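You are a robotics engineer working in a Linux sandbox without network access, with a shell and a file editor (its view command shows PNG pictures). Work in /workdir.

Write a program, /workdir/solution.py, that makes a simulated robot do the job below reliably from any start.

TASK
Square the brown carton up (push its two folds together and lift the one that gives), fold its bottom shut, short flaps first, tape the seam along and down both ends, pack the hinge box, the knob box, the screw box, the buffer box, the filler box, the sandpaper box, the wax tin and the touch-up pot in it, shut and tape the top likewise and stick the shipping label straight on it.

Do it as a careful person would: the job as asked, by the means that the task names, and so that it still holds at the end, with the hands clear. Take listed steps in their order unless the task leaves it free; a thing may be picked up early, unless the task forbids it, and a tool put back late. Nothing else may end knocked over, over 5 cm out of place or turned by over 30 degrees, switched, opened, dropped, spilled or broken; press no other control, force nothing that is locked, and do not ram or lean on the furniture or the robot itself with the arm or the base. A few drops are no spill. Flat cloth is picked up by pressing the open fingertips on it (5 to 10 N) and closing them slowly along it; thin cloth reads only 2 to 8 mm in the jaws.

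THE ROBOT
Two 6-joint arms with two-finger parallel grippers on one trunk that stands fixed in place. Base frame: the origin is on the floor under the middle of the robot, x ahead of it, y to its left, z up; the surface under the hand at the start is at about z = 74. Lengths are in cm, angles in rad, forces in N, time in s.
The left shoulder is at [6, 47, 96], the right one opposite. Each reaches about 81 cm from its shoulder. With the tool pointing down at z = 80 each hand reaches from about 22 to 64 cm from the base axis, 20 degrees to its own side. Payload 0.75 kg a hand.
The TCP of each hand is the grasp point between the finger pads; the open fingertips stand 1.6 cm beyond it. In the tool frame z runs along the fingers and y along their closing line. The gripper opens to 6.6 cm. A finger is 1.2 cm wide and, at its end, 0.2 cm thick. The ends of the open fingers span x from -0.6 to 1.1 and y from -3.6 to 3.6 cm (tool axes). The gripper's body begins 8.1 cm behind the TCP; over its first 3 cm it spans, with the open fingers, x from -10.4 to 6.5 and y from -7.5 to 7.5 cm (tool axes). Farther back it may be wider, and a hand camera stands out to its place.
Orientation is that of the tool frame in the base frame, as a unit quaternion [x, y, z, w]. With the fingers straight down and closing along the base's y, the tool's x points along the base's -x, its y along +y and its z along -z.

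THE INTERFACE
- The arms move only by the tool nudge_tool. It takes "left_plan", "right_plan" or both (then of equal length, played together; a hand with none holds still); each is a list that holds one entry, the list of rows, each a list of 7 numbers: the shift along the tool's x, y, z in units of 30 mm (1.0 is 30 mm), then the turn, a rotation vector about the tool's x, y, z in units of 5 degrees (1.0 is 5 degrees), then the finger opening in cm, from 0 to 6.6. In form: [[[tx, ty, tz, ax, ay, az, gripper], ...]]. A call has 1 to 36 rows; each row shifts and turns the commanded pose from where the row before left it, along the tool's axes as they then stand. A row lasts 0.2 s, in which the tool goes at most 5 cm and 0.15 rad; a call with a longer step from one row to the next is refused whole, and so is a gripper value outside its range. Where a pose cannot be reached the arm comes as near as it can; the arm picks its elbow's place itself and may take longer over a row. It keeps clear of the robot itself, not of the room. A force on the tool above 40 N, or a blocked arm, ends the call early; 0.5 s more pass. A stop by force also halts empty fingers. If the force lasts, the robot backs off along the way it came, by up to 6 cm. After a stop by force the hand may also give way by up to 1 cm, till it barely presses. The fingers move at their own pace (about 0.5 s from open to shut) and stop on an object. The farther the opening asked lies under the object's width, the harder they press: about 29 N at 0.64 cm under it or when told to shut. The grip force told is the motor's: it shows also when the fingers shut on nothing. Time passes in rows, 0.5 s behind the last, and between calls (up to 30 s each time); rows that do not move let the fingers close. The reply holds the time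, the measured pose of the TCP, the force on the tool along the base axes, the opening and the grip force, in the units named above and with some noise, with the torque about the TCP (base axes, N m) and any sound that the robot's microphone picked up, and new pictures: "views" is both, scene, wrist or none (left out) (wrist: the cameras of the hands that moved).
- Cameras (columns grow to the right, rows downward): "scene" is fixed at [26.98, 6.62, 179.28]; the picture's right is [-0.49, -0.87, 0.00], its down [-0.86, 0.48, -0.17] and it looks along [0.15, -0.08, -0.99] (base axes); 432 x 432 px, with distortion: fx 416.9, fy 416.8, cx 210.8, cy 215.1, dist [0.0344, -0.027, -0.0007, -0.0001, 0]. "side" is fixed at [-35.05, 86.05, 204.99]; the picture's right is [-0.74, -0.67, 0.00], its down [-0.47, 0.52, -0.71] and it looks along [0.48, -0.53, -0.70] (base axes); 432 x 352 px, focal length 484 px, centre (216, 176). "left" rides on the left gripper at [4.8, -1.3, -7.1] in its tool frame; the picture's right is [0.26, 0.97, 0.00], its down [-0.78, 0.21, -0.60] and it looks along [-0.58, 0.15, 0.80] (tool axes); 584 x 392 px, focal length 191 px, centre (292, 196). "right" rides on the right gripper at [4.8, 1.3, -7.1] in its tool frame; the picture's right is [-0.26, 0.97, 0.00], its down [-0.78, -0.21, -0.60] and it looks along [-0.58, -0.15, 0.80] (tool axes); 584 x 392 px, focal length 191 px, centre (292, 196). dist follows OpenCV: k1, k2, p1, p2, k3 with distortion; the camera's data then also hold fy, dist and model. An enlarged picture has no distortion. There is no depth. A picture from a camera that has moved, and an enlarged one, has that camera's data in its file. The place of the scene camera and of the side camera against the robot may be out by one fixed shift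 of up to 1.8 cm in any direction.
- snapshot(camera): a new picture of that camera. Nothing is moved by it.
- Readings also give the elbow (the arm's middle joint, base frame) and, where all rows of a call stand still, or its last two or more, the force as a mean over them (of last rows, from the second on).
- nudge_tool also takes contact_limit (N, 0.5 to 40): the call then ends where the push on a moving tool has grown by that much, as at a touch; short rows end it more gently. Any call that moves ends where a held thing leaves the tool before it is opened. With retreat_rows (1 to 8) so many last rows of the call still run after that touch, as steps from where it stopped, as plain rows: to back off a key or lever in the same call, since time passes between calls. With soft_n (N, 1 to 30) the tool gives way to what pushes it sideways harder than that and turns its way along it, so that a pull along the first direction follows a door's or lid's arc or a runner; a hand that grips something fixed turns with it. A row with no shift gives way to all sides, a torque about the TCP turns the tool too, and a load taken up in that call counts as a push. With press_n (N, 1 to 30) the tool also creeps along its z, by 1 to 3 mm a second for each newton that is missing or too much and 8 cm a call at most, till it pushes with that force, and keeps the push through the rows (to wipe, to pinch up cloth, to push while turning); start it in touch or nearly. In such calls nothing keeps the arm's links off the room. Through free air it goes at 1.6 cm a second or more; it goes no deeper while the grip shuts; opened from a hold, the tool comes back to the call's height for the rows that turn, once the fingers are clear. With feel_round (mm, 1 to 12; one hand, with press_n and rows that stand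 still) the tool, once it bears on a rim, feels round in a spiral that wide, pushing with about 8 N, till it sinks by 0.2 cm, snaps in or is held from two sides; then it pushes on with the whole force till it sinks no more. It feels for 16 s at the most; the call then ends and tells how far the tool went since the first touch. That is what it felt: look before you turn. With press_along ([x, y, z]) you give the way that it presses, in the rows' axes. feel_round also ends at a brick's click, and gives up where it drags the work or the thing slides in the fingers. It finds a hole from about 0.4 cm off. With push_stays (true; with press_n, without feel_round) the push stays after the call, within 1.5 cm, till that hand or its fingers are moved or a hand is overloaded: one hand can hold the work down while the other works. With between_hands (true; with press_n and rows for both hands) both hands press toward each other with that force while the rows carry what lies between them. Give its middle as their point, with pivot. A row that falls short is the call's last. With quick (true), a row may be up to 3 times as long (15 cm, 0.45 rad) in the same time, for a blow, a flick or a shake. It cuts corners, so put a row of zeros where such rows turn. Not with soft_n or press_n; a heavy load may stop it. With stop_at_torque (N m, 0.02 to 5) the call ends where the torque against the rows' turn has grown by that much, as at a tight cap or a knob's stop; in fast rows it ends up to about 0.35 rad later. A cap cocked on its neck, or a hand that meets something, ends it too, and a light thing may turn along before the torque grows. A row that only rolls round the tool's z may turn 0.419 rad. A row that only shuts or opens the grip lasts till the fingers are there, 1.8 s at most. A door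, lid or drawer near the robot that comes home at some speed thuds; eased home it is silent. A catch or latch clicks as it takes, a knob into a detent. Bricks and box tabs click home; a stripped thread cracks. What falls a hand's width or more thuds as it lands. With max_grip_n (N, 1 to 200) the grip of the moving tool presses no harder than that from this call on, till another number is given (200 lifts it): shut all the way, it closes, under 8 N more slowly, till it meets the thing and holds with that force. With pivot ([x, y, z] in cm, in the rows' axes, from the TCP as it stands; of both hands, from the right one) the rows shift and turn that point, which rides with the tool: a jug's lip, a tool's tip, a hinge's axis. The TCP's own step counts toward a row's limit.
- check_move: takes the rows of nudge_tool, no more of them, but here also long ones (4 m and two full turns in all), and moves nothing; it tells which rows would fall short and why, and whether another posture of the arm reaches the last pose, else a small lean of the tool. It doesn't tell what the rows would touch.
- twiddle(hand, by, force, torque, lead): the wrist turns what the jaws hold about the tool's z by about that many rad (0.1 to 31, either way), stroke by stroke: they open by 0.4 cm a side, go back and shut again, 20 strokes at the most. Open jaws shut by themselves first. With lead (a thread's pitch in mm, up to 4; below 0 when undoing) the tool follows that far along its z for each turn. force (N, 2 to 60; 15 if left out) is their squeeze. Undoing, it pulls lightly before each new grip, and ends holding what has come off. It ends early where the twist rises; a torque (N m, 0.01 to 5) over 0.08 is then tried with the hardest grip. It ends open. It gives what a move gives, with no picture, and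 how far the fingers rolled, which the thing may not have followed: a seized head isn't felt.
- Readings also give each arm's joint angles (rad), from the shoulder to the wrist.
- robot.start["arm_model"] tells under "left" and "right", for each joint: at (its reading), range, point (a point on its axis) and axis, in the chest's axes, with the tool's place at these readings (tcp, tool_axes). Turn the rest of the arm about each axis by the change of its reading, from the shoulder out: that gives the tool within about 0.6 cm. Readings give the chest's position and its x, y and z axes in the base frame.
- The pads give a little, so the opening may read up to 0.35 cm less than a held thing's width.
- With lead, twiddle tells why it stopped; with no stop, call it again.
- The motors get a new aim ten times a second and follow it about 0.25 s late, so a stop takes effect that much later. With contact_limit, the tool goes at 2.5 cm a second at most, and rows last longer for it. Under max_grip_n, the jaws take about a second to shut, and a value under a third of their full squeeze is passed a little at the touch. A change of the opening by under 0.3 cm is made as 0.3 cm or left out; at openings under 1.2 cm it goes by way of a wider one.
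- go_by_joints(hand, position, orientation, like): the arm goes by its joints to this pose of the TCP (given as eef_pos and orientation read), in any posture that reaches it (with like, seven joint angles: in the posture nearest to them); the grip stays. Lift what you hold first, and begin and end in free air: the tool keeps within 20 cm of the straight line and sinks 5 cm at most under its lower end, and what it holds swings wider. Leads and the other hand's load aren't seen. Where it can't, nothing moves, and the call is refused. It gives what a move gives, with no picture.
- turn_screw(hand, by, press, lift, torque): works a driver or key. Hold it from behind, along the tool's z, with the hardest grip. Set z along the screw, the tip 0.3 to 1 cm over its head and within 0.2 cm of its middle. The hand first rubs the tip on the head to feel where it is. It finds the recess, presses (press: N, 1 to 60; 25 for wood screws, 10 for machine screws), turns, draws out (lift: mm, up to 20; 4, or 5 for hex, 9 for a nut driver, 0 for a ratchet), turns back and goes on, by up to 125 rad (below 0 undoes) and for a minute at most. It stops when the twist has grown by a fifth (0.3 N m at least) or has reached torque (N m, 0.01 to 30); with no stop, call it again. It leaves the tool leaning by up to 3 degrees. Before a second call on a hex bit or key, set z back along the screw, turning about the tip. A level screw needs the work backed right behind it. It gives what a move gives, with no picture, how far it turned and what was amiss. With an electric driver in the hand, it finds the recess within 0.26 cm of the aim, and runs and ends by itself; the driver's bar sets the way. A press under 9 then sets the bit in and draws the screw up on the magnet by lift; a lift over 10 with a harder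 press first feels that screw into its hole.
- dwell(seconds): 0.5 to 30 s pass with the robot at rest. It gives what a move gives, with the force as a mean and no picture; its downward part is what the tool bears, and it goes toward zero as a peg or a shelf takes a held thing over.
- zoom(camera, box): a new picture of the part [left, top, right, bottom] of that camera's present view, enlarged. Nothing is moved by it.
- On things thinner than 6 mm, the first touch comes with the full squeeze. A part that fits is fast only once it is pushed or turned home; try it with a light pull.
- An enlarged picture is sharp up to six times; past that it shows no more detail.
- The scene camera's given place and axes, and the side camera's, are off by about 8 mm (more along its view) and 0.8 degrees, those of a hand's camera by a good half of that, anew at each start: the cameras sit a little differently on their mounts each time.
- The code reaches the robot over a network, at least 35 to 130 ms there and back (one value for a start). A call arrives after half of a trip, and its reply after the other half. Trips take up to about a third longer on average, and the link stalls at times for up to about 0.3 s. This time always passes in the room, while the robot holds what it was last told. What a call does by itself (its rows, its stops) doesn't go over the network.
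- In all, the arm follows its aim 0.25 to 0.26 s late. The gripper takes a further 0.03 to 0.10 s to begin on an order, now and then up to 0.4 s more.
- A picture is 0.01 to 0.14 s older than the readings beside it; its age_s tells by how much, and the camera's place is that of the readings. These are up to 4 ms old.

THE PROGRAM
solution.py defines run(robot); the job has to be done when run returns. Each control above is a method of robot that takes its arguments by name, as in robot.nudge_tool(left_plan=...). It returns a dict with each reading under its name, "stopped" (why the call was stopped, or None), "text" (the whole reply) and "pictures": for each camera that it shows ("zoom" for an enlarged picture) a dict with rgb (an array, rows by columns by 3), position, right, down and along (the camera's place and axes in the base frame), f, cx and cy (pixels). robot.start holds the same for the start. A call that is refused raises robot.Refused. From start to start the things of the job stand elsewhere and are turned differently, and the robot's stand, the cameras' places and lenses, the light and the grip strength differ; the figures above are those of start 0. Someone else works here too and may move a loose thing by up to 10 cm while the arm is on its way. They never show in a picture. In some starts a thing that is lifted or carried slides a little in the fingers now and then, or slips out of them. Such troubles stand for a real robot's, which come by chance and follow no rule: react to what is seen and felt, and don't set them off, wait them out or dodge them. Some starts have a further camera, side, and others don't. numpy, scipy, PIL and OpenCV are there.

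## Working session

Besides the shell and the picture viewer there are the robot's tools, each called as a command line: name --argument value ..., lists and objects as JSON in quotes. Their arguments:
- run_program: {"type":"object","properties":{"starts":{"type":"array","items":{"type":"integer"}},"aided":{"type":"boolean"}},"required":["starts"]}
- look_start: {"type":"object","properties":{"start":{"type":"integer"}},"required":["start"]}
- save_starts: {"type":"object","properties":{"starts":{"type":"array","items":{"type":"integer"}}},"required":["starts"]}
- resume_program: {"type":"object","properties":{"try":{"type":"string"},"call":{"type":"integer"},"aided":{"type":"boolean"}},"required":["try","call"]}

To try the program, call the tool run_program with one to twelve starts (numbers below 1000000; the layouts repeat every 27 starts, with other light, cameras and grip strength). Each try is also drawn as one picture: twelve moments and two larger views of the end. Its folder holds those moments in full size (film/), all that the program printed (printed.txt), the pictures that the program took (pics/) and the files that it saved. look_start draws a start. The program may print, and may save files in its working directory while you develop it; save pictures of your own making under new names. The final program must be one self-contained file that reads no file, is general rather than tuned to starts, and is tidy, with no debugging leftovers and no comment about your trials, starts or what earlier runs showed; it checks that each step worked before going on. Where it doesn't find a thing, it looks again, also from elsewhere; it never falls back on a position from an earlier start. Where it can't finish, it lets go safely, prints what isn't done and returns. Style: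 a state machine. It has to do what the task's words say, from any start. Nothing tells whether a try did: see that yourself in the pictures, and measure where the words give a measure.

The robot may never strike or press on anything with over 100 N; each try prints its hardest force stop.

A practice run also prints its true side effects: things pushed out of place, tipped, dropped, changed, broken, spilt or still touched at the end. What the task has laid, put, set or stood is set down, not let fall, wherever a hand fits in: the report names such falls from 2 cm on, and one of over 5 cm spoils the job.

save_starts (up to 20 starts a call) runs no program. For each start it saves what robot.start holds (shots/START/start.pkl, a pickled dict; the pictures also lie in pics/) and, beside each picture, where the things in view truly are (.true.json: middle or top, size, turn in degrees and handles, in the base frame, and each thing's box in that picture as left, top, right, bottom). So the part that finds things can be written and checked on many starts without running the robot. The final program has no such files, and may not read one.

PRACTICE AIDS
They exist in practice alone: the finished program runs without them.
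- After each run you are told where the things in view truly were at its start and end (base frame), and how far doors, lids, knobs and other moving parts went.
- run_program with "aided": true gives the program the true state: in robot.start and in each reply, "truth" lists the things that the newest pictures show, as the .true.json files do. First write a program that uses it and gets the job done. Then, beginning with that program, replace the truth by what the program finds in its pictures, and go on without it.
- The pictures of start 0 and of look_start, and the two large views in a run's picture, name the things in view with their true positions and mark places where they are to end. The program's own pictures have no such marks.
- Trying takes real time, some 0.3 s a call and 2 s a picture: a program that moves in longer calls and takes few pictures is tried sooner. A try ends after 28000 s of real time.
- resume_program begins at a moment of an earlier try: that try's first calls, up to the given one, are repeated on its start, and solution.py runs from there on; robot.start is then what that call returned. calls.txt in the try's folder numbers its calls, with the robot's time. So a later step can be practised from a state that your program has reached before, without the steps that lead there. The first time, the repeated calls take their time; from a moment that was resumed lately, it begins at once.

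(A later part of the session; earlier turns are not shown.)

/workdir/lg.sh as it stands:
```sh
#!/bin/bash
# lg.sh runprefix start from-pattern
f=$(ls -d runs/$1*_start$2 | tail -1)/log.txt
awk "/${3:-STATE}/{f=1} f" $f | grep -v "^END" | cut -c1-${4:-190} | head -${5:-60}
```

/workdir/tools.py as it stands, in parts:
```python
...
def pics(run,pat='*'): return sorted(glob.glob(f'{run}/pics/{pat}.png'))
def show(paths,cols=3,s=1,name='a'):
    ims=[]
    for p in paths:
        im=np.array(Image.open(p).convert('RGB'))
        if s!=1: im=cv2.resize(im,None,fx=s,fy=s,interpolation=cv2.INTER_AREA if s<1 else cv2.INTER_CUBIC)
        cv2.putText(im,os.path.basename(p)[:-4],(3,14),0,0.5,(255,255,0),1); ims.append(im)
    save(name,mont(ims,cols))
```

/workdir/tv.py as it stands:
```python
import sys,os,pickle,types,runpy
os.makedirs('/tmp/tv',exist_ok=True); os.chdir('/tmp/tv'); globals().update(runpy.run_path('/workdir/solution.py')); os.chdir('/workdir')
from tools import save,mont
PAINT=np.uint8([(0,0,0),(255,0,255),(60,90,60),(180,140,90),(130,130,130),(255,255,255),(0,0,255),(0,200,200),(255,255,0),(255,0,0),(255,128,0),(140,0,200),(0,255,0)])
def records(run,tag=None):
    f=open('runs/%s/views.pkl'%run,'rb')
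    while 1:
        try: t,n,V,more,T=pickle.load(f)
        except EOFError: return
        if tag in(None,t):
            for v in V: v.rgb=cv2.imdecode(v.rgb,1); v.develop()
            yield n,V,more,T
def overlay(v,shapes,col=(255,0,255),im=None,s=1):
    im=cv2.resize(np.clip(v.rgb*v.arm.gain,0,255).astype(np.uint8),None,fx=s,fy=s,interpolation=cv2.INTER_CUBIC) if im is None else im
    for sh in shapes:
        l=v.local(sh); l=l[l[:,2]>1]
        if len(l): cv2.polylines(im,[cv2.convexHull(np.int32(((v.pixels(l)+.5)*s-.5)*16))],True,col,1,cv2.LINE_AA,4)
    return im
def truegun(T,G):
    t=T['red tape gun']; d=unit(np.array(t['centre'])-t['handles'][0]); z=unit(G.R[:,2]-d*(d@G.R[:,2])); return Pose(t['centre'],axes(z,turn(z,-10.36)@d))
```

```bash
cd /workdir; awk '/STATE tape/{n++} n==1' runs/087_start31/log.txt | grep -E "TAPE|TROUBLE|GUN|heard|tape:" | sed 's/  TAPE //; s/heard: /H:/; s/trim \[[^]]*\]//' | grep -v "^[0-9]* [0-9]* \(seek\|lay\)" | cut -c1-150 | head -120
```

```text
  GUN m0.86 2 [-0.09 -0.26 1.67] 9.7 roller err [0.26 -0.01 0.36] nominal err [-4.67 0.22 0.06]
139 293 tape:2064 l [29.3 -4.5 102.5] e[-0.2 -0. -0.1] F[-3 7 -3] g6.6
140 296 tape:2065 l [29.8 -5. 93.5] e[0.3 -0.5 2.7] F[-4 3 22] g6.5
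141 299 tape:2066 r [55.5 -24.4 108.3] e[-0. -0.3 -0.5] F[-11 -1 -8] g2.2
142 301 tape:2067 r [54.8 -23.6 103.7] e[0.2 -0.2 -0.9] F[13 1 -2] g2.2
[-14.2 -4.2] aside 0.0 d-0.6  - true [-0.11 -14.18 -4.68]
[-13.6 -4.2] aside 0.0 d0.0  - true [-0.02 -13.93 -4.68]
[-13.1 -4.2] aside 0.0 d0.5  - true [-0.1 -13.88 -4.62]
[-12.6 -4.2] aside 0.0 d1.0  - true [0.1 -14.04 -4.84]
[-12. -4.2] aside 0.0 d1.6  - true [0.11 -13.91 -4.77]
[-14.4 -4.2] aside 0.0 d-0.8  - true [0.35 -14.94 -4.19]
[-14.2 -4.2] aside 1.2 d-0.6  - true [1.7 -14.62 -4.59]
[-13.6 -4.2] aside 1.2 d0.0  - true [1.47 -14.02 -5.12]
[-13.1 -4.2] aside 1.2 d0.5  - true [1.24 -13.96 -4.85]
[-12.6 -4.2] aside 1.2 d1.0  - true [1.28 -13.98 -4.83]
[-12. -4.2] aside 1.2 d1.6  - true [1.13 -13.86 -4.8 ]
[-14.4 -4.2] aside 1.2 d-0.8  - true [1.57 -15. -4.43]
[-14.2 -4.2] aside -1.2 d-0.6  - true [-0.82 -14.78 -4.85]
[-13.6 -4.2] aside -1.2 d0.0  - true [-0.94 -14.11 -4.79]
[-13.1 -4.2] aside -1.2 d0.5  - true [-1.08 -13.81 -4.69]
[-12.6 -4.2] aside -1.2 d1.0  - true [-1.03 -13.83 -4.77]
[-12. -4.2] aside -1.2 d1.6  RIP 1 true [-1.22 -13.88 -4.98]
[-11.5 -3.2] aside -1.2 d2.1  - true [-1.23 -13.78 -4.21]
[-11.5 -2.2] aside -1.2 d2.1  RIP 2 true [-1.1 -13.81 -2.98]
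[-11.5 -1.2] aside -1.2 d2.1  - true [-1.13 -13.81 -1.76]
[-11.5 -0.6] aside -1.2 d2.1  - true [-1.06 -13.9 -1.24]
[-14.2 -0.6] aside -1.2 d-0.6  - true [-0.7 -14.79 -0.85]
[-14.2 -0.9] aside -1.2 d-0.6  - true [-0.81 -14.77 -1.65]
[-13.6 -0.9] aside -1.2 d0.0  - true [-0.99 -14.26 -1.45]
[-13.1 -0.9] aside -1.2 d0.5  - true [-1.13 -13.89 -1.55]
[-12.6 -0.9] aside -1.2 d1.0  - true [-1.3 -13.91 -1.69]
[-12. -0.9] aside -1.2 d1.6  - true [-1.2 -13.88 -1.78]
[-14.4 -0.9] aside -1.2 d-0.8  - true [-0.95 -14.98 -0.95]
[-14.2 -0.9] aside 0.0 d-0.6  - true [0.36 -14.72 -1.19]
[-13.6 -0.9] aside 0.0 d0.0  - true [0.25 -14.3 -2.05]
[-13.1 -0.9] aside 0.0 d0.5  - true [0.11 -13.86 -1.65]
[-12.6 -0.9] aside 0.0 d1.0  - true [0.16 -13.9 -1.75]
[-12. -0.9] aside 0.0 d1.6  - true [0.04 -13.91 -1.78]
[-14.4 -0.9] aside 0.0 d-0.8  - true [0.3 -15.17 -1.13]
[-14.2 -0.9] aside -2.4 d-0.6  - true [-2.22 -14.62 -1.42]
[-13.6 -0.9] aside -2.4 d0.0  - true [-2.31 -14.22 -1.55]
[-13.1 -0.9] aside -2.4 d0.5  - true [-2.21 -13.87 -1.55]
[-12.6 -0.9] aside -2.4 d1.0  - true [-2.32 -13.87 -1.63]
[-12. -0.9] aside -2.4 d1.6  - true [-2.45 -13.91 -1.78]
[-14.4 -0.9] aside -2.4 d-0.8  - true [-2.2 -15.01 -1.15]
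[-14.2 -0.6] aside -1.2 d-0.6  - true [-1.07 -14.91 -1.13]
[-13.6 -0.6] aside -1.2 d0.0  - true [-1.33 -14.15 -1.48]
[-13.1 -0.6] aside -1.2 d0.5  - true [-1.25 -13.82 -1.35]
[-12.6 -0.6] aside -1.2 d1.0  - true [-1.17 -13.94 -1.5 ]
[-12. -0.6] aside -1.2 d1.6  - true [-1.21 -13.71 -1.29]
[-14.4 -0.6] aside -1.2 d-0.8  - true [-0.79 -15.07 -0.73]
[-14.2 -0.6] aside 1.0 d-0.6  - true [1.09 -14.75 -1.07]
[-13.6 -0.6] aside 1.0 d0.0  - true [1.29 -14.32 -1.65]
[-13.1 -0.6] aside 1.0 d0.5  - true [1.23 -13.96 -1.45]
[-12.6 -0.6] aside 1.0 d1.0  - true [1.21 -13.9 -1.23]
[-12. -0.6] aside 1.0 d1.6  - true [1.02 -13.99 -1.27]
[-14.4 -0.6] aside 1.0 d-0.8  - true [1.22 -14.88 -0.75]
[-14.2 -0.6] aside -3.4 d-0.6  - true [-3.02 -14.92 -1.29]
[-13.6 -0.6] aside -3.4 d0.0  - true [-3.09 -14.2 -1.19]
[-13.1 -0.6] aside -3.4 d0.5  - true [-3.43 -13.65 -1. ]
[-12.6 -0.6] aside -3.4 d1.0  - true [-3.49 -13.76 -1.25]
[-12. -0.6] aside -3.4 d1.6  - true [-3.56 -13.72 -1.39]
[-14.4 -0.6] aside -3.4 d-0.8  - true [-3.06 -14.99 -0.9 ]
259 359 tape:2069 r [48.9 -20.2 112.8] e[0.2 -0.3 -0.7] F[10 4 1] g2.2
[-11.4 2. ] aside -1.2 d-0.6  - true [-1.18 -12.07 1.59]
[-11.4 1.4] aside -1.2 d0.0  RIP 3 true [-0.97 -11.51 1.45]
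[-10.4 0.7] aside -1.2 d0.7  - true [-1.05 -10.28 1.4 ]
[-9.4 0.7] aside -1.2 d0.7  RIP 4 true [-1.4 -9.23 1.47]
[-8.4 0.7] aside -1.2 d0.7  - true [-1.14 -8.26 1.46]
[-7.4 0.7] aside -1.2 d0.7  RIP 5 true [-1.13 -7.34 1.46]
[-6.4 0.7] aside -1.2 d0.7  - true [-1.28 -6.42 1.4 ]
[-5.4 0.7] aside -1.2 d0.7  RIP 6 true [-1.41 -5.35 1.4 ]
[-4.4 0.7] aside -1.2 d0.7  - true [-1.37 -4.45 1.34]
[-3.4 0.7] aside -1.2 d0.7  - true [-1.32 -3.23 1.39]
[-2.4 0.7] aside -1.2 d0.7  - true [-1.54 -2.12 1.38]
[-1.4 0.7] aside -1.2 d0.7  - true [-1.52 -1.41 1.41]
[-1.4 2. ] aside -1.2 d-0.6  - true [-1.89 -1.49 1.87]
[-2.9 2. ] aside -1.2 d-0.6  - true [-1.39 -2.87 1.93]
[-2.9 1.4] aside -1.2 d0.0  - true [-1.62 -3. 1.35]
[-2.9 0.9] aside -1.2 d0.5  RIP 7 true [-1.14 -2.63 1.35]
[-2.4 0.4] aside -1.2 d1.0  - true [-1.17 -2.34 1.44]
[-1.4 0.4] aside -1.2 d1.0  RIP 8 true [-1.4 -1.16 1.42]
[-0.4 0.4] aside -1.2 d1.0  - true [-1.32 -0.15 1.4 ]
[0.6 0.4] aside -1.2 d1.0  - true [-1.78 1.04 1.39]
[1.6 0.4] aside -1.2 d1.0  - true [-1.85 1.85 1.39]
[2.6 0.4] aside -1.2 d1.0  - true [-1.8 3.02 1.43]
[2.6 2. ] aside -1.2 d-0.6  - true [-2.18 2.61 1.99]
[1.1 2. ] aside -1.2 d-0.6  - true [-2.25 1.44 2.12]
[1.1 1.4] aside -1.2 d0.0  - true [-1.8 1.24 1.36]
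[1.1 0.9] aside -1.2 d0.5  - true [-1.63 1.64 1.36]
[1.1 0.4] aside -1.2 d1.0  - true [-1.58 1.73 1.39]
[1.1 -0.2] aside -1.2 d1.6  - true [-1.77 1.71 1.36]
[1.1 2.2] aside -1.2 d-0.8  - true [-2.57 0.9 2.32]
[1.1 2. ] aside 0.0 d-0.6  - true [-0.94 1.33 2.12]
[1.1 1.4] aside 0.0 d0.0  - true [-0.72 1.39 1.42]
[1.1 0.9] aside 0.0 d0.5  RIP 9 true [-0.55 1.48 1.36]
[1.6 0.4] aside 0.0 d1.0  RIP 10 true [-1.05 2.06 1.4 ]
[2.6 0.4] aside 0.0 d1.0  - true [-0.92 3.16 1.34]
[3.6 0.4] aside 0.0 d1.0  - true [-0.86 3.85 1.38]
[4.6 0.4] aside 0.0 d1.0  RIP 11 true [-1.19 4.89 1.39]
[5.6 0.4] aside 0.0 d1.0  - true [-0.98 6.08 1.37]
[6.6 0.4] aside 0.0 d1.0  RIP 12 true [-1.01 6.99 1.42]
[7.6 0.4] aside 0.0 d1.0  - true [-1.08 7.93 1.36]
[8.6 0.4] aside 0.0 d1.0  RIP 13 true [-0.94 9.1 1.38]
[9.6 0.4] aside 0.0 d1.0  - true [-1.13 9.95 1.42]
[10.6 0.4] aside 0.0 d1.0  RIP 14 true [-1.44 10.76 1.39]
  WARN tape:2076 right slack -17 at 17/18 q=[103. 61. 11. -68. 110. 8.]
346 414 tape:2076 r [12.6 8.9 105.1] e[0. 0. 0.] F[0 0 -2] g2.2 right hand out of reach, approached as far as the arm can: row 18 (row 18: the arm is 
  NOTE 346 tape:2076 right hand out of reach, approached as far as the arm can: row 18 (row 18: the arm is stretched; short by 0.9 cm and 0.035 rad)
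TROUBLE tape 346 right hand out of reach, approached as far as the arm can: row 18 (row 18: the arm is stretched; short by 0.9 cm and 0.035 rad) [2076
352 422 draw_back:1567 r [11.4 2.6 117.8] e[-0.2 0.1 -0.2] F[0 2 -6] g2.2 H:snap
```

```bash
cd /workdir; awk '/STATE tape/{n++} n==1' runs/087_start47/log.txt | grep -E "^(139|14[0-9]|15[0-9]|16[0-9]|17[0-9]|18[0-9]|24[5-9]|25[0-9]|26[0-9]|27[0-5]) " | cut -c1-110; echo; awk '/STATE tape/{n++} n==1' runs/077_start35/log.txt | cut -c1-130 | head -40
```

```text
139 317 seek:1681 r [55.3 -21.8 103.7] e[0.1 -0.2 -0.9] F[12 2 -2] g2.2
141 318 seek:1681 r [55. -21.2 104. ] e[-0. -0.3 -0.7] F[12 3 -2] g2.2
143 319 seek:1681 r [54.8 -21.1 103.9] e[0.2 -0.6 -0.9] F[13 2 -2] g2.2
145 320 seek:1681 r [54.7 -20.9 104.1] e[0.3 -0.8 -0.8] F[14 0 -2] g2.2
147 321 seek:1681 r [54.5 -20.7 104.1] e[0.5 -1.1 -0.9] F[14 0 -3] g2.2
149 322 seek:1684 r [55.8 -21.4 104.5] e[-0.1 -0.4 -0.6] F[-12 -2 -8] g2.2
151 323 seek:1681 r [56.4 -20.3 104.1] e[-0. -0.3 -0.7] F[-10 -4 -7] g2.2
153 324 seek:1681 r [55.8 -20. 103.7] e[-0. -0.3 -1.2] F[13 3 -2] g2.2
155 325 seek:1681 r [55.6 -19.9 104.1] e[0.1 -0.5 -0.9] F[13 2 -2] g2.2
157 326 seek:1681 r [55.4 -19.8 104.1] e[0.2 -0.7 -1. ] F[15 0 -2] g2.2
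159 327 seek:1681 r [55.2 -19.6 104.2] e[0.5 -0.9 -0.9] F[16 -1 -2] g2.2
161 328 seek:1684 r [56.4 -20.4 104.5] e[-0.2 -0.2 -0.7] F[-11 -2 -8] g2.2
163 330 seek:1681 r [54.9 -22.1 104. ] e[-0. -0.1 -1. ] F[11 2 -1] g2.2
165 330 seek:1681 r [54.4 -22. 104.1] e[-0. -0.3 -1. ] F[12 2 -2] g2.2
167 331 seek:1681 r [54.1 -21.7 104.1] e[0.1 -0.4 -0.9] F[12 1 -2] g2.2
169 332 seek:1681 r [54. -21.7 104.2] e[0.4 -0.6 -0.8] F[13 0 -2] g2.2
171 333 seek:1681 r [53.7 -21.7 104.2] e[0.6 -0.9 -0.8] F[14 0 -3] g2.2 heard: rip
173 334 lay:1697 r [53.2 -21.4 105.2] e[0.5 -1. -0.8] F[3 -3 -11] g2.2
175 335 lay:1697 r [53.3 -21.3 106.8] e[0.4 -1. -0.4] F[-5 -6 -9] g2.2 heard: rip
177 336 lay:1697 r [53.3 -21.2 107.7] e[0.4 -1. -0.3] F[-7 -5 -9] g2.2
179 337 lay:1697 r [53.3 -21.2 108.1] e[0.4 -0.9 -0.3] F[-6 -5 -9] g2.2 heard: rip
181 340 tape:2069 r [50.7 -18.6 112.9] e[0.2 -0.2 -0.8] F[10 3 1] g2.2
182 341 seek:1681 r [51. -18.9 111.6] e[0.1 -0.2 -0.6] F[1 1 0] g2.2
184 342 seek:1681 r [50.9 -19.2 111. ] e[0.1 -0.3 -0.5] F[10 3 2] g2.2 heard: rip
186 343 lay:1697 r [49.9 -18.6 111. ] e[0. -0.3 0.2] F[10 3 5] g2.2
188 344 lay:1697 r [49.2 -18.2 111. ] e[0.1 -0.3 0.2] F[10 2 5] g2.2 heard: rip
246 383 lay:1697 r [25.6 0.2 112.4] e[0.1 -0.2 1. ] F[0 -8 -1] g2.2 heard: rip
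248 387 tape:2076 r [12.8 10. 104.5] e[-0.4 0. -0.5] F[3 -12 -6] g2.2
249 388 seek:1681 r [13.5 9.6 104.3] e[-0.4 0.1 -0.7] F[-4 16 -3] g2.2
251 388 seek:1681 r [14. 9.3 104.4] e[-0.4 0.1 -0.6] F[-4 16 -3] g2.2
253 389 seek:1681 r [14.4 9.1 104.3] e[-0.5 0.1 -0.7] F[-5 16 -2] g2.2
255 390 seek:1681 r [14.6 9. 104.4] e[-0.7 0.2 -0.5] F[-5 16 -3] g2.2
257 391 seek:1681 r [14.7 8.7 104.4] e[-1.1 0.4 -0.6] F[-6 16 -3] g2.2
259 392 seek:1684 r [13.5 9.7 104.6] e[-0.3 -0.1 -0.5] F[4 -15 -6] g2.2
261 394 seek:1681 r [14.5 10.8 104.5] e[-0.4 0.1 -0.5] F[2 -16 -7] g2.2
263 395 seek:1681 r [15. 10.5 104.4] e[-0.4 0.2 -0.6] F[-2 9 -5] g2.2
265 396 seek:1681 r [15.3 10.2 104.4] e[-0.4 0.2 -0.5] F[-3 17 -2] g2.2
267 396 seek:1681 r [15.5 9.8 104.4] e[-0.6 0.2 -0.5] F[-4 17 -3] g2.2
269 397 seek:1681 r [15.5 9.6 104.3] e[-1.1 0.3 -0.5] F[-5 18 -2] g2.2
271 399 seek:1684 r [14.4 10.7 104.4] e[-0.3 -0.1 -0.6] F[3 -16 -8] g2.2
273 400 seek:1681 r [13.1 9. 104.4] e[-0.3 0.1 -0.6] F[-4 16 -2] g2.2
275 401 seek:1681 r [13.5 8.5 104.3] e[-0.4 0.1 -0.6] F[-4 15 -3] g2.2

STATE tape 139 t 305
140 307 tape:1940 l [29.3 -3.6 102.5] e[0. -0. -0.1] F[3 -10 1] g6.6
141 310 tape:1941 l [29.4 -4.1 93.1] e[0.1 -0.5 2.2] F[-4 1 24] g6.5
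  PLAN plan_tape_start -40 0.0s
142 312 tape:1943 r [60.2 -24.2 99.8] e[-0. -0.2 -1. ] F[14 1 -4] g2.2
143 313 stick:1935 r [58.3 -23.1 99.8] e[0.1 -0.6 -1. ] F[14 0 -4] g2.2 heard: rip
144 315 tape:1945 r [59.2 -23.5 103.2] e[-0. -0.2 -1. ] F[0 0 -8] g2.2
145 316 stick:1935 r [58.4 -23.1 103. ] e[0.2 -0.5 -1.1] F[14 0 -4] g2.2 heard: rip
146 319 tape:1947 r [52. -18.1 112.1] e[0.4 -0.3 -1. ] F[10 2 -1] g2.2
147 321 stick:1935 r [51.8 -17.9 110.3] e[0.1 -0.2 0.2] F[10 2 5] g2.2 heard: rip
148 322 stick:1935 r [49.6 -16.4 110.4] e[0.2 -0.4 0.3] F[9 2 4] g2.2 heard: rip
149 324 stick:1935 r [47. -14.4 110.7] e[0.1 -0.3 0.4] F[8 3 4] g2.2 heard: rip
150 325 stick:1935 r [44.3 -12.5 111. ] e[0.1 -0.4 0.4] F[7 3 4] g2.2 heard: rip
151 327 stick:1935 r [41.4 -10.3 111.4] e[0.2 -0.3 0.4] F[7 4 5] g2.2 heard: rip
152 333 tape:1951 l [38.3 -3.3 96.5] e[0. -0.1 0.1] F[-11 9 -3] g6.6
153 334 tape:1952 l [38.1 -4. 93.3] e[-0.1 -0.7 2.6] F[6 -7 22] g6.6
154 336 stick:1935 r [38.1 -8. 111.8] e[0.1 -0.4 0.4] F[6 4 5] g2.2 heard: rip
155 338 stick:1935 r [34.4 -5.4 112.2] e[-0.1 -0.4 0.5] F[-4 -6 -8] g2.2
156 339 stick:1935 r [34.5 -5.2 112.2] e[-0. -0.2 0.9] F[3 2 8] g2.2 heard: rip
157 341 stick:1935 r [31. -2.4 112.4] e[0.2 -0.2 0.9] F[0 -5 0] g2.2 heard: rip
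158 343 stick:1935 r [27. 0.4 112.5] e[0.2 -0.3 1. ] F[0 -6 0] g2.2 heard: rip
159 347 tape:1954 r [13.8 9.9 104.4] e[-0.2 -0.2 -0.6] F[1 -2 -3] g2.2
160 348 stick:1935 r [14.7 9. 104.4] e[-1.1 0.2 -0.6] F[-6 14 -3] g2.2 heard: rip
161 350 tape:1956 r [14.5 9.7 101.8] e[-0.2 0. -0.3] F[-1 2 -2] g2.2
162 351 stick:1935 r [14.8 8.9 101.4] e[-1.1 0.2 -0.7] F[-6 14 -4] g2.2 heard: rip
163 353 tape:1959 r [17.4 7.2 104. ] e[-1. 0.3 -0.7] F[-5 14 -4] g2.2 heard: snap
164 356 tape:1964 r [21. 4.9 115. ] e[-0.4 0.2 -0.3] F[1 0 -8] g2.2
165 359 tape:1967 l [35.1 12.7 104.9] e[-0.2 -0.1 0.3] F[8 -5 1] g6.6 r [30.3 -1.9 117.1] e[-0.1 0.1 -0.5] F[3 8 0] g2.2
STATE return_gun 165 t 359
166 363 park:1522 l [28. 32.9 110. ] e[-0. -0. -0.] F[6 -3 3] g6.6
167 370 return_gun:1974 r [39.5 -41.9 91.5] e[-0.1 -0.1 -0.3] F[0 0 -2] g2.2
168 374 return_gun:1975 r [39.5 -41.6 74.7] e[-0.1 0.1 -0. ] F[3 -2 4] g2.2
169 377 return_gun:1977 r [39.5 -41.6 74.7] e[-0.1 0.1 -0. ] F[1 0 0] g5.0
170 378 return_gun:1980 r [39.7 -41.5 87.7] e[0.1 0.2 -0. ] F[-1 0 -5] g5.0
  SEE tape gun True m0.95 moved 0.9 err [-0.4 -0.4] 0
STATE check_seam 171 t 378
172 381 measure_carton:1588 l [27.5 -0.2 110.5] e[-0.1 -0.1 -0.1] F[-3 8 -4] g6.6
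174 384 measure_carton:1588 l [14.7 3.3 105.2] e[-0.1 -0. -0.4] F[-1 -8 1] g6.6
176 387 measure_carton:1588 r [29.7 -19.5 114.2] e[0.3 -0.4 0.2] F[0 0 -4] g6.6
178 389 measure_carton:1588 r [29.1 -28. 107.8] e[0.1 -0.2 -0.1] F[5 2 4] g6.6
```

```bash
cd /workdir; cat t_reach.py; grep -n "def stick" -A14 src_c9/e_job.py; grep -n "stick(" src_c9/e_job.py
```

```text
from tv import *
def E(h,P,k=0): return min(ease(postures(h,p)[0][k]) for p in P)
def marks(x,y,yaw):
    o={}
    for st in (BOTTOM_UP,UPRIGHT):
        c=Carton(st,x,y,yaw); top=c.top; n=st[0]
        o[n+'near']=E(RIGHT,[gun_at(top,*s)@GUN_HANGING for s in ((-15,-4.2,-22),(-14.3,0,-18),(-14,3.3,-8))])
        o[n+'far']=E(RIGHT,[gun_at(top,*s)@GUN_HANGING for s in ((11.5,2.5,25),(14.3,2,45),(14.3,-.7,58),(13,-4.2,58))])
        o[n+'long']=max(min(E(h,[long_pusher(top@Pose((0,al,0)),h,a,out) for a,out in ((0,1.5),(30,0),(60,0),(95,0))]) for h in SIDE) for al in (0,2,4,6))
        o[n+'short']=min(E(h,[short_pusher(c,h,2.6,-4.3,4.5),short_pusher(c,h,2.6,3,4.5),short_pusher(c,h,0,10,4.5)]) for h in SIDE)
        o[n+'hold']=E(LEFT,[seam_holder(top,-1.8),long_pusher(top,LEFT,90,-2.8,3),long_pusher(top,LEFT,90,3,3)])
    b=Carton(BOTTOM_UP,x,y,yaw).top@Pose(R=ry(180))
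    o['turn']=min(E(h,[p]) for out in (-.9,2) for h,p in squeezers(b,out,1).items())
    return o
if __name__=='__main__':
  for x in (35.3,38.3):
    for y in (-8,-10,-12):
      for yaw in (48,52,56,60,64):
        o=marks(x,y,yaw); print(x,y,yaw,' '.join('%s%3.0f'%kv for kv in o.items()))
438:        def stick(count, y, z, lean, normal, depth):
439-            for more, along in ((0, 0), (0.4, 0), (0.8, 0), (0.8, 0.9), (0.8, -0.9), (1.3, 0), (1.8, 0)):
440-                roll((*(vec(y, z) - vec(*normal) * (depth + more) + vec(normal[1], -normal[0]) * along), lean))
441-                if heard["rip"] >= count:
442-                    return depth + more
443-            raise Trouble("the tape does not stick")
444-
445-        self.travel(LEFT, seam_holder(top, 10), OPEN)
446-        self.push(left=seam_holder(top, -1.8))
447-        lean = plan_tape_start(top, self.obstacles(self.carton))
448-        roll((-17, -2, lean), (-15.3, -4, lean), speed=2)
449-        depth = stick(1, -13.6, -4, lean, (-1, 0), 0.9)
450-        roll((-14, -3, lean), (-14, -0.7, lean))
451-        stick(2, -13.6, -0.7, lean, (-1, 0), depth)
452-        roll((-14.5, 0, lean + 5), (-14.5, 3.3, -20), (-10.8, 3.3, -15), speed=1.4)
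438:        def stick(count, y, z, lean, normal, depth):
449:        depth = stick(1, -13.6, -4, lean, (-1, 0), 0.9)
451:        stick(2, -13.6, -0.7, lean, (-1, 0), depth)
458:            depth = stick(3 + k, -10.8 + 2.7 * k, 1.5, -15 + 0.47 * k * k, (0, 1), depth)
460:        depth = stick(TAPE_CELLS - 1, 13.6, -0.7, 58, (1, 0), 1.3)
462:        depth = stick(TAPE_CELLS, 13.6, -3.6, 58, (1, 0), depth)
```

```bash
cd /workdir; ./lg.sh 087 29 "STATE open_up" 170 32; ./lg.sh 087 38 "STATE open_up" 170 24
```

```text
STATE open_up 53 t 115
  PLAN plan_squaring 4.16 slide [0. 0.] shift 6 x 0 stop (27, 40, 0) fork (27, 0) 1.2s
54 122 meet_folds:1860 r [37. -34.2 80.9] e[-0.2 0.4 -0.1] F[6 0 -4] g0.0
55 125 meet_folds:1861 l [39.8 9.3 81.1] e[0.1 -0.1 0.1] F[-2 3 2] g0.0
56 126 settle:386 r [37. -34.6 80.9] e[-0.1 -0. -0.1] F[3 0 -4] g0.0
  SEE flat carton True m0.80 moved 0.2 err [0.4 -0.3] 1
59 127 open_up:1874 l [39.3 9.7 75.9] e[-0.1 0.1 -0.1] F[2 0 2] g0.0 r [38. -34.4 76.1] e[0.1 0.1 0. ] F[-5 -1 2] g0.0
60 129 open_up:1875 l [39.6 9.4 73.9] e[0.2 -0.2 0.5] F[-11 12 13] g0.0 r [38.1 -34.4 73.9] e[0.2 0.1 0.5] F[-8 -4 13] g0.0
61 130 gives:1889 l [39.7 9.3 74.5] e[0.3 -0.3 0.4] F[4 -4 -5] g0.0 r [37.7 -34.4 74.8] e[-0.2 0.1 0. ] F[5 0 -5] g0.0
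62 131 gives:1889 l [39.4 9.1 74.1] e[-0. -0.1 -0. ] F[-4 4 3] g0.0 r [37.7 -34. 74.8] e[-0.2 0.1 0. ] F[2 -2 -4] g0.0
63 132 gives:1889 l [39.5 8.8 74.1] e[0.1 -0.1 -0. ] F[-4 5 2] g0.0 r [37.9 -33.7 74.9] e[-0.1 0.1 0.1] F[-2 0 0] g0.0
64 132 gives:1889 l [39.4 8.5 74.1] e[0.1 -0.1 -0. ] F[-5 5 2] g0.0 r [38. -33.3 74.8] e[0.1 0.2 0.1] F[-3 -1 2] g0.0
65 133 gives:1889 l [39.4 8.3 74.1] e[0.1 -0. -0.1] F[-5 5 2] g0.0 r [38.1 -33.1 74.7] e[0.1 0.1 0. ] F[-4 -1 3] g0.0
66 135 gives:1892 l [40. 8.1 73.8] e[0.7 1.4 -0.4] F[-10 26 13] g0.0 r [38.5 -33.1 74.6] e[0.4 -1.5 -0.2] F[-7 -23 6] g0.0
  SQUEEZE 24 2.98
67 138 gives:1895 l [40.2 8.3 73.9] e[0.8 0.8 -0.1] F[8 2 -4] g0.0 r [38.4 -30.6 82.6] e[0.3 -0.7 0.1] F[-1 -11 -1] g0.0
68 142 bend:1914 l [40.3 3.1 73.9] e[1.1 1. 0. ] F[6 6 1] g0.0 r [38.8 -21.3 91.2] e[0.4 -0.1 0.9] F[-6 -7 12] g0.0
69 144 bend:1915 l [39.3 5.9 83.1] e[0. -0.1 0.2] F[6 -5 -4] g0.0
70 148 park:1553 l [27.8 32.9 109.9] e[-0.2 -0.1 -0.1] F[0 -1 -3] g6.6
71 151 bend:1917 r [39.3 -8.2 86.3] e[0.4 0.3 1.9] F[-7 -12 18] g0.0
73 162 bend:1919 r [38.1 -25.9 96.3] e[-0.2 -0.1 -0.4] F[1 0 -5] g0.0
STATE assess 73 t 162
74 165 measure_carton:1636 l [27.7 -1.3 108.6] e[-0.3 0. -0.1] F[-3 8 -5] g6.6
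76 167 measure_carton:1636 l [16. 0.7 99.7] e[-0.1 0.1 -0.4] F[-1 -8 -1] g6.6
78 168 measure_carton:1636 r [36.3 -22.8 104.3] e[-0.2 -0.4 -0.2] F[0 0 -5] g0.0
80 171 measure_carton:1636 r [33.5 -30.8 96.6] e[-0.2 0.4 0.2] F[5 0 1] g0.1
  CARTON assess lying 4 m0.22 [33.5 -16.3 -2.7] err [5.9 0.9 -7.7] yaw 20 tilt 31 wall [101.4]/100 flaps [-0.0, -0.0, None, 0.1] / [0. 0. 0. 0.] 0.3s
82 174 measure_carton:1639 l [21.4 -3.7 101.3] e[-0.2 0. -0.2] F[0 8 -2] g6.6
84 176 measure_carton:1639 l [16.2 0.6 92. ] e[0.1 0.1 -0.4] F[-1 -2 3] g6.6
86 178 measure_carton:1639 r [35.5 -26.8 101.4] e[0. -0.2 -0.1] F[0 0 -4] g6.6
88 180 measure_carton:1639 r [35.4 -31.8 94.9] e[0. 0. 0.] F[0 -1 -3] g6.1 stopped in row 8 (right hand): the force on the tool passed its limit at 43 N (the readings are
  NOTE 88 measure_carton:1639 stopped in row 8 (right hand): the force on the tool passed its limit at 43 N (the readings are from after the stop); the commanded pose is 
STATE open_up 35 t 93
  PLAN plan_squaring 3.61 slide [0. 0.] shift 15 x 0 stop (27, 40, 0) fork (20, 0) 1.3s
36 100 meet_folds:1860 r [35.2 -25.7 80.9] e[-0.4 0.4 -0.1] F[6 3 -4] g0.0
37 103 meet_folds:1861 l [38.3 18. 81. ] e[0.2 0. 0. ] F[1 -2 2] g0.0
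38 104 settle:386 r [35.9 -26.1 81.1] e[0.2 0. 0.1] F[-2 0 -4] g0.0
  SEE flat carton True m0.82 moved 0.5 err [-0.1 0.1] 1
41 105 open_up:1874 l [37.5 18.1 76. ] e[0.2 0.1 0. ] F[2 0 3] g0.0 r [35.6 -26. 76. ] e[-0.3 0.1 -0. ] F[-3 -2 2] g0.0
42 107 open_up:1875 l [37.6 18. 74.1] e[0.3 -0. 0.7] F[-13 13 18] g0.0 r [35.9 -25.9 74.1] e[0.1 0.2 0.7] F[-19 -17 28] g0.0
43 108 gives:1889 l [37.6 18. 74.5] e[0.3 -0. 0.2] F[3 -2 -5] g0.0 r [35.9 -25.9 75. ] e[0. 0.2 0. ] F[4 1 -5] g0.0
44 109 gives:1889 l [37.7 17.5 74.7] e[0.4 -0.1 0.4] F[-5 3 2] g0.0 r [35.9 -25.2 75.2] e[0.1 0.4 0.2] F[-4 -2 0] g0.0
45 110 gives:1889 l [37.6 17.2 74.2] e[0.3 -0.1 0.2] F[-4 3 2] g0.0 r [36. -25. 75.] e[0.1 0.3 0.1] F[-5 -3 3] g0.0
46 111 gives:1889 l [37.7 17. 74.2] e[0.4 0. 0.1] F[-5 4 3] g0.0 r [36. -24.7 75. ] e[0.1 0.3 0.1] F[-5 -3 4] g0.0
47 112 gives:1889 l [37.7 16.8 74.3] e[0.4 0. 0.1] F[-5 3 3] g0.0 r [36. -24.4 74.9] e[0.1 0.3 0.1] F[-5 -3 2] g0.0
48 113 gives:1892 l [38.3 16.7 74. ] e[1. 1.6 -0.2] F[-8 25 12] g0.0 r [36.4 -24.3 74.8] e[0.5 -1.2 -0.1] F[-10 -24 11] g0.0
  SQUEEZE 25 2.89
49 117 gives:1895 l [38.4 16.7 74.1] e[1.1 0.8 0.1] F[8 6 0] g0.0 r [36.5 -22.4 82.4] e[0.5 -0.9 -0.1] F[-2 -14 -1] g0.0
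50 118 bend:1914 l [38.6 15.8 74.1] e[0. 0. 0.] F[0 -1 1] g0.0 r [36. -22.7 83.9] e[0. 0. 0.] F[-2 -6 3] g0.0 stopped in row 5 (left hand): the force on the tool passed i
  NOTE 50 bend:1914 stopped in row 5 (left hand): the force on the tool passed its limit at 40 N (the readings are from after the stop); the commanded pose is now the mea
TROUBLE open_up 50 stopped in row 5 (left hand): the force on the tool passed its limit at 40 N (the readings are from after the stop); the commanded pose is now the meas
STATE recover 51 t 118
52 126 unhand:2281 l [38.8 16.2 74.6] e[0.2 0.4 0.5] F[-1 6 11] g2.5 r [36.9 -24.3 84. ] e[0.8 -1.5 0.1] F[-1 -19 11] g2.8
53 127 draw_back:1567 l [38.7 18.1 81.2] e[-0.1 0.5 -0.1] F[5 -2 -4] g3.0
54 129 draw_back:1567 r [36.2 -23.1 89.5] e[0. 0.1 -0.6] F[0 -3 -5] g3.0
55 130 draw_back:1567 r [36.3 -23.9 95.9] e[0.1 0.1 -0.5] F[1 -1 -5] g3.0
```

View /workdir/runs/087_start29/film.png

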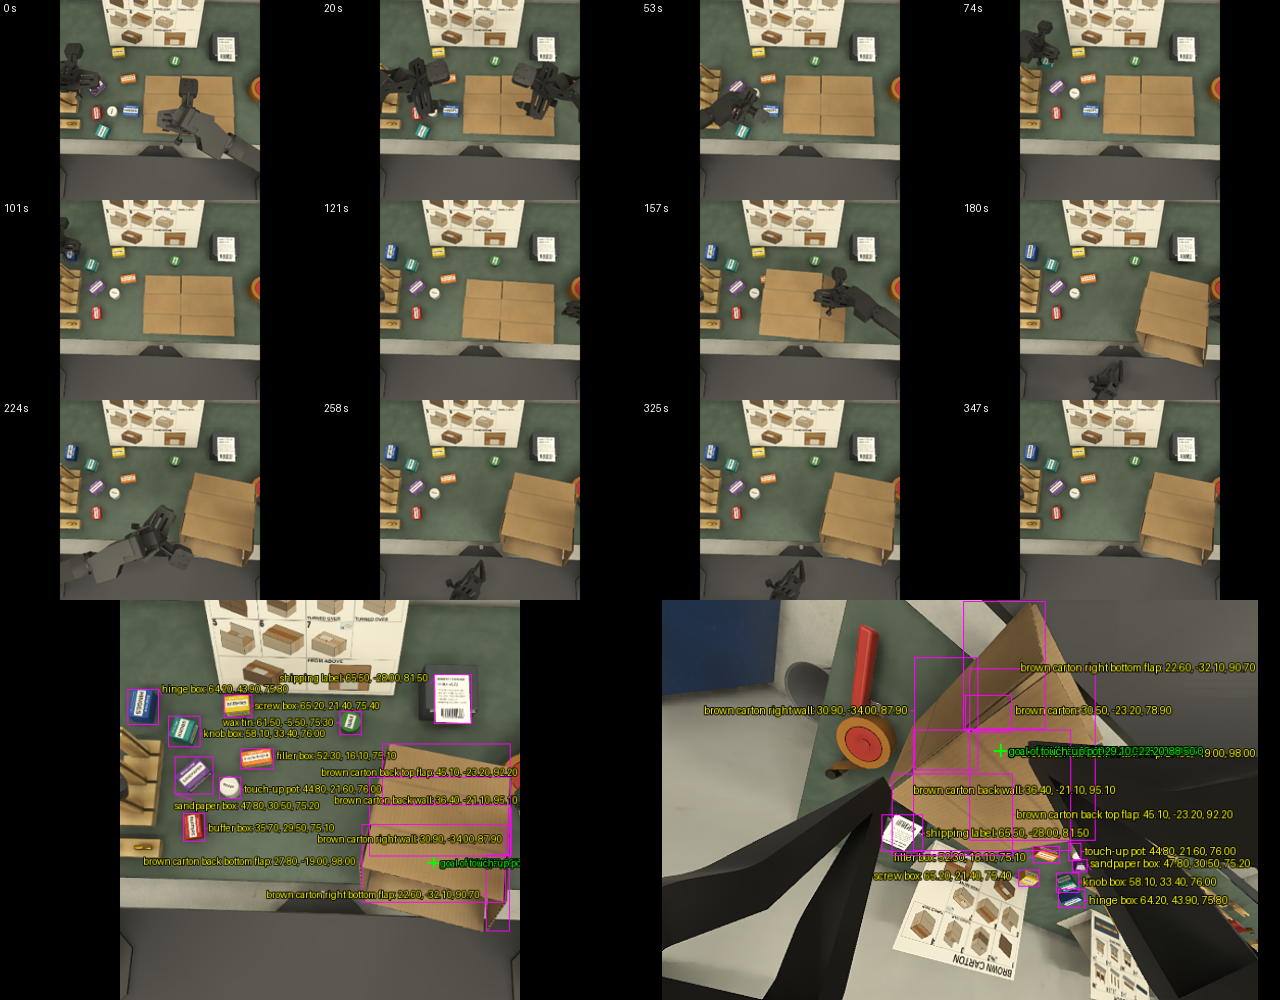

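```bash
cd /workdir; ls runs/087_start29/pics | sed -n 1,200p | tr '\n' ' ' | cut -c1-900; ls runs/087_start29/film; python3 - <<'E'
from tools import *
P=[p for p in pics('runs/087_start29') if any(k in p for k in ('075_','077_','079_','081_'))]
show(P,2,1)
E
for k in 31 47; do ./lg.sh 087 $k "STATE open_up" 150 30 | grep -E "bend|gives:189[25]"; done
```

```text
000_left.json 000_left.png 000_right.json 000_right.png 000_scene.json 000_scene.png 000_side.json 000_side.png 001_left.json 001_left.png 001_right.json 001_right.png 002_left.json 002_left.png 002_right.json 002_right.png 003_left.json 003_left.png 003_right.json 003_right.png 005_left.json 005_left.png 005_right.json 005_right.png 006_left.json 006_left.png 006_right.json 006_right.png 007_left.json 007_left.png 007_right.json 007_right.png 009_left.json 009_left.png 009_right.json 009_right.png 010_left.json 010_left.png 010_right.json 010_right.png 015_left.json 015_left.png 025_left.json 025_left.png 031_left.json 031_left.png 043_left.json 043_left.png 049_left.json 049_left.png 062_left.json 062_left.png 069_right.json 069_right.png 074_left.json 074_left.png 075_right.json 075_right.png 096_left.json 096_left.png 099_left.json 099_left.png 101_right.json 101_right.png 103_right.
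00_0s.png
01_20s.png
02_53s.png
03_74s.png
04_101s.png
05_121s.png
06_157s.png
07_180s.png
08_224s.png
09_258s.png
10_325s.png
11_347s.png
54 106 gives:1892 l [38.2 1.2 74.1] e[0.9 1.2 0. ] F[-10 29 13] g0.0 r [38.1 -39.9 75.1] e[0.6 -1.6 -0. ] F[4 -25 0] g0.0
55 110 gives:1895 l [38.3 1.4 74.2] e[1. 0.5 0.3] F[8 3 0] g0.0 r [38.1 -37.5 82.8] e[0.6 -1. 0.2] F[-1 -14 0] g0.0
56 115 bend:1914 l [38.2 -1.2 74.2] e[0.8 0.4 0.4] F[2 7 2] g0.0 r [38.3 -25.6 91.4] e[0.8 -0.7 1.1] F[-9 -16 15] g0.0
57 116 bend:1915 l [37.1 2.2 83.1] e[-0.2 -0.2 0.2] F[5 -5 -4] g0.0
59 123 bend:1917 r [38.5 -11.9 86.4] e[1. 0.2 2. ] F[-7 -11 18] g0.0
61 134 bend:1919 r [37.4 -29.4 96.6] e[-0. 0. -0.] F[1 1 -4] g0.0
53 121 gives:1892 l [48.2 10.3 74.2] e[1.6 1.9 0.2] F[-7 21 8] g0.0 r [38.4 -29.8 74.6] e[0.2 -0.9 -0. ] F[-13 -23 11] g0.0
54 125 gives:1895 l [48. 10.4 74.1] e[1.1 1.2 0.2] F[13 2 -2] g0.0 r [38.6 -27.6 82.5] e[0.1 -0.3 -0. ] F[-1 -7 -4] g0.0
55 129 bend:1914 l [46.4 1.9 74. ] e[1.4 0.9 0.3] F[9 3 0] g0.0 r [40.2 -21.9 91.2] e[0.4 -0.1 0.9] F[-8 -11 13] g0.0
56 131 bend:1915 l [45.8 5. 83. ] e[0. 0.1 0.3] F[8 -5 -3] g0.0
58 138 bend:1917 r [43.4 -9. 86.3] e[0.8 0.3 1.9] F[-7 -11 13] g0.0
60 149 bend:1919 r [38.6 -25.9 96.7] e[-0.1 0.2 0.1] F[-1 0 -5] g0.0
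```

View /workdir/v/a.png

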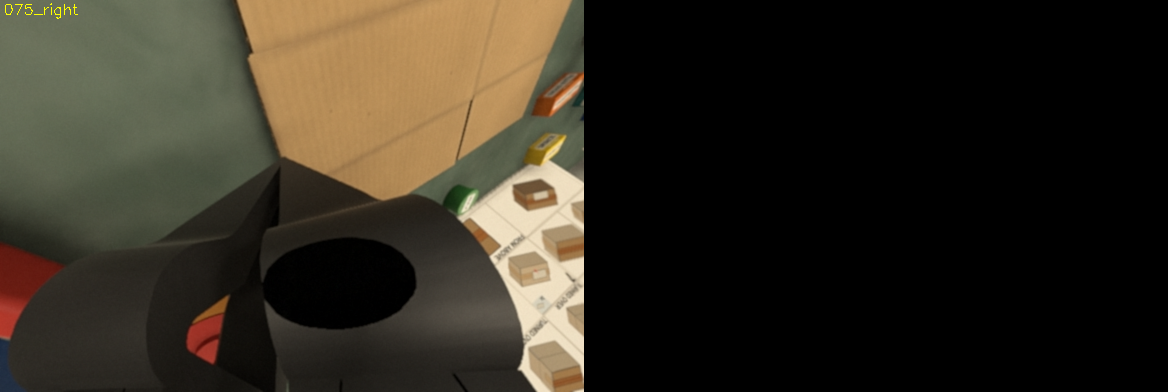

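```bash
cd /workdir; python3 - <<'E'
from tools import *
R='runs/087_start29/'
show([R+'film/06_157s.png',R+'pics/096_left.png',R+'pics/101_right.png',R+'pics/103_right.png'],2,1)
E
```

```text
(no output)
```

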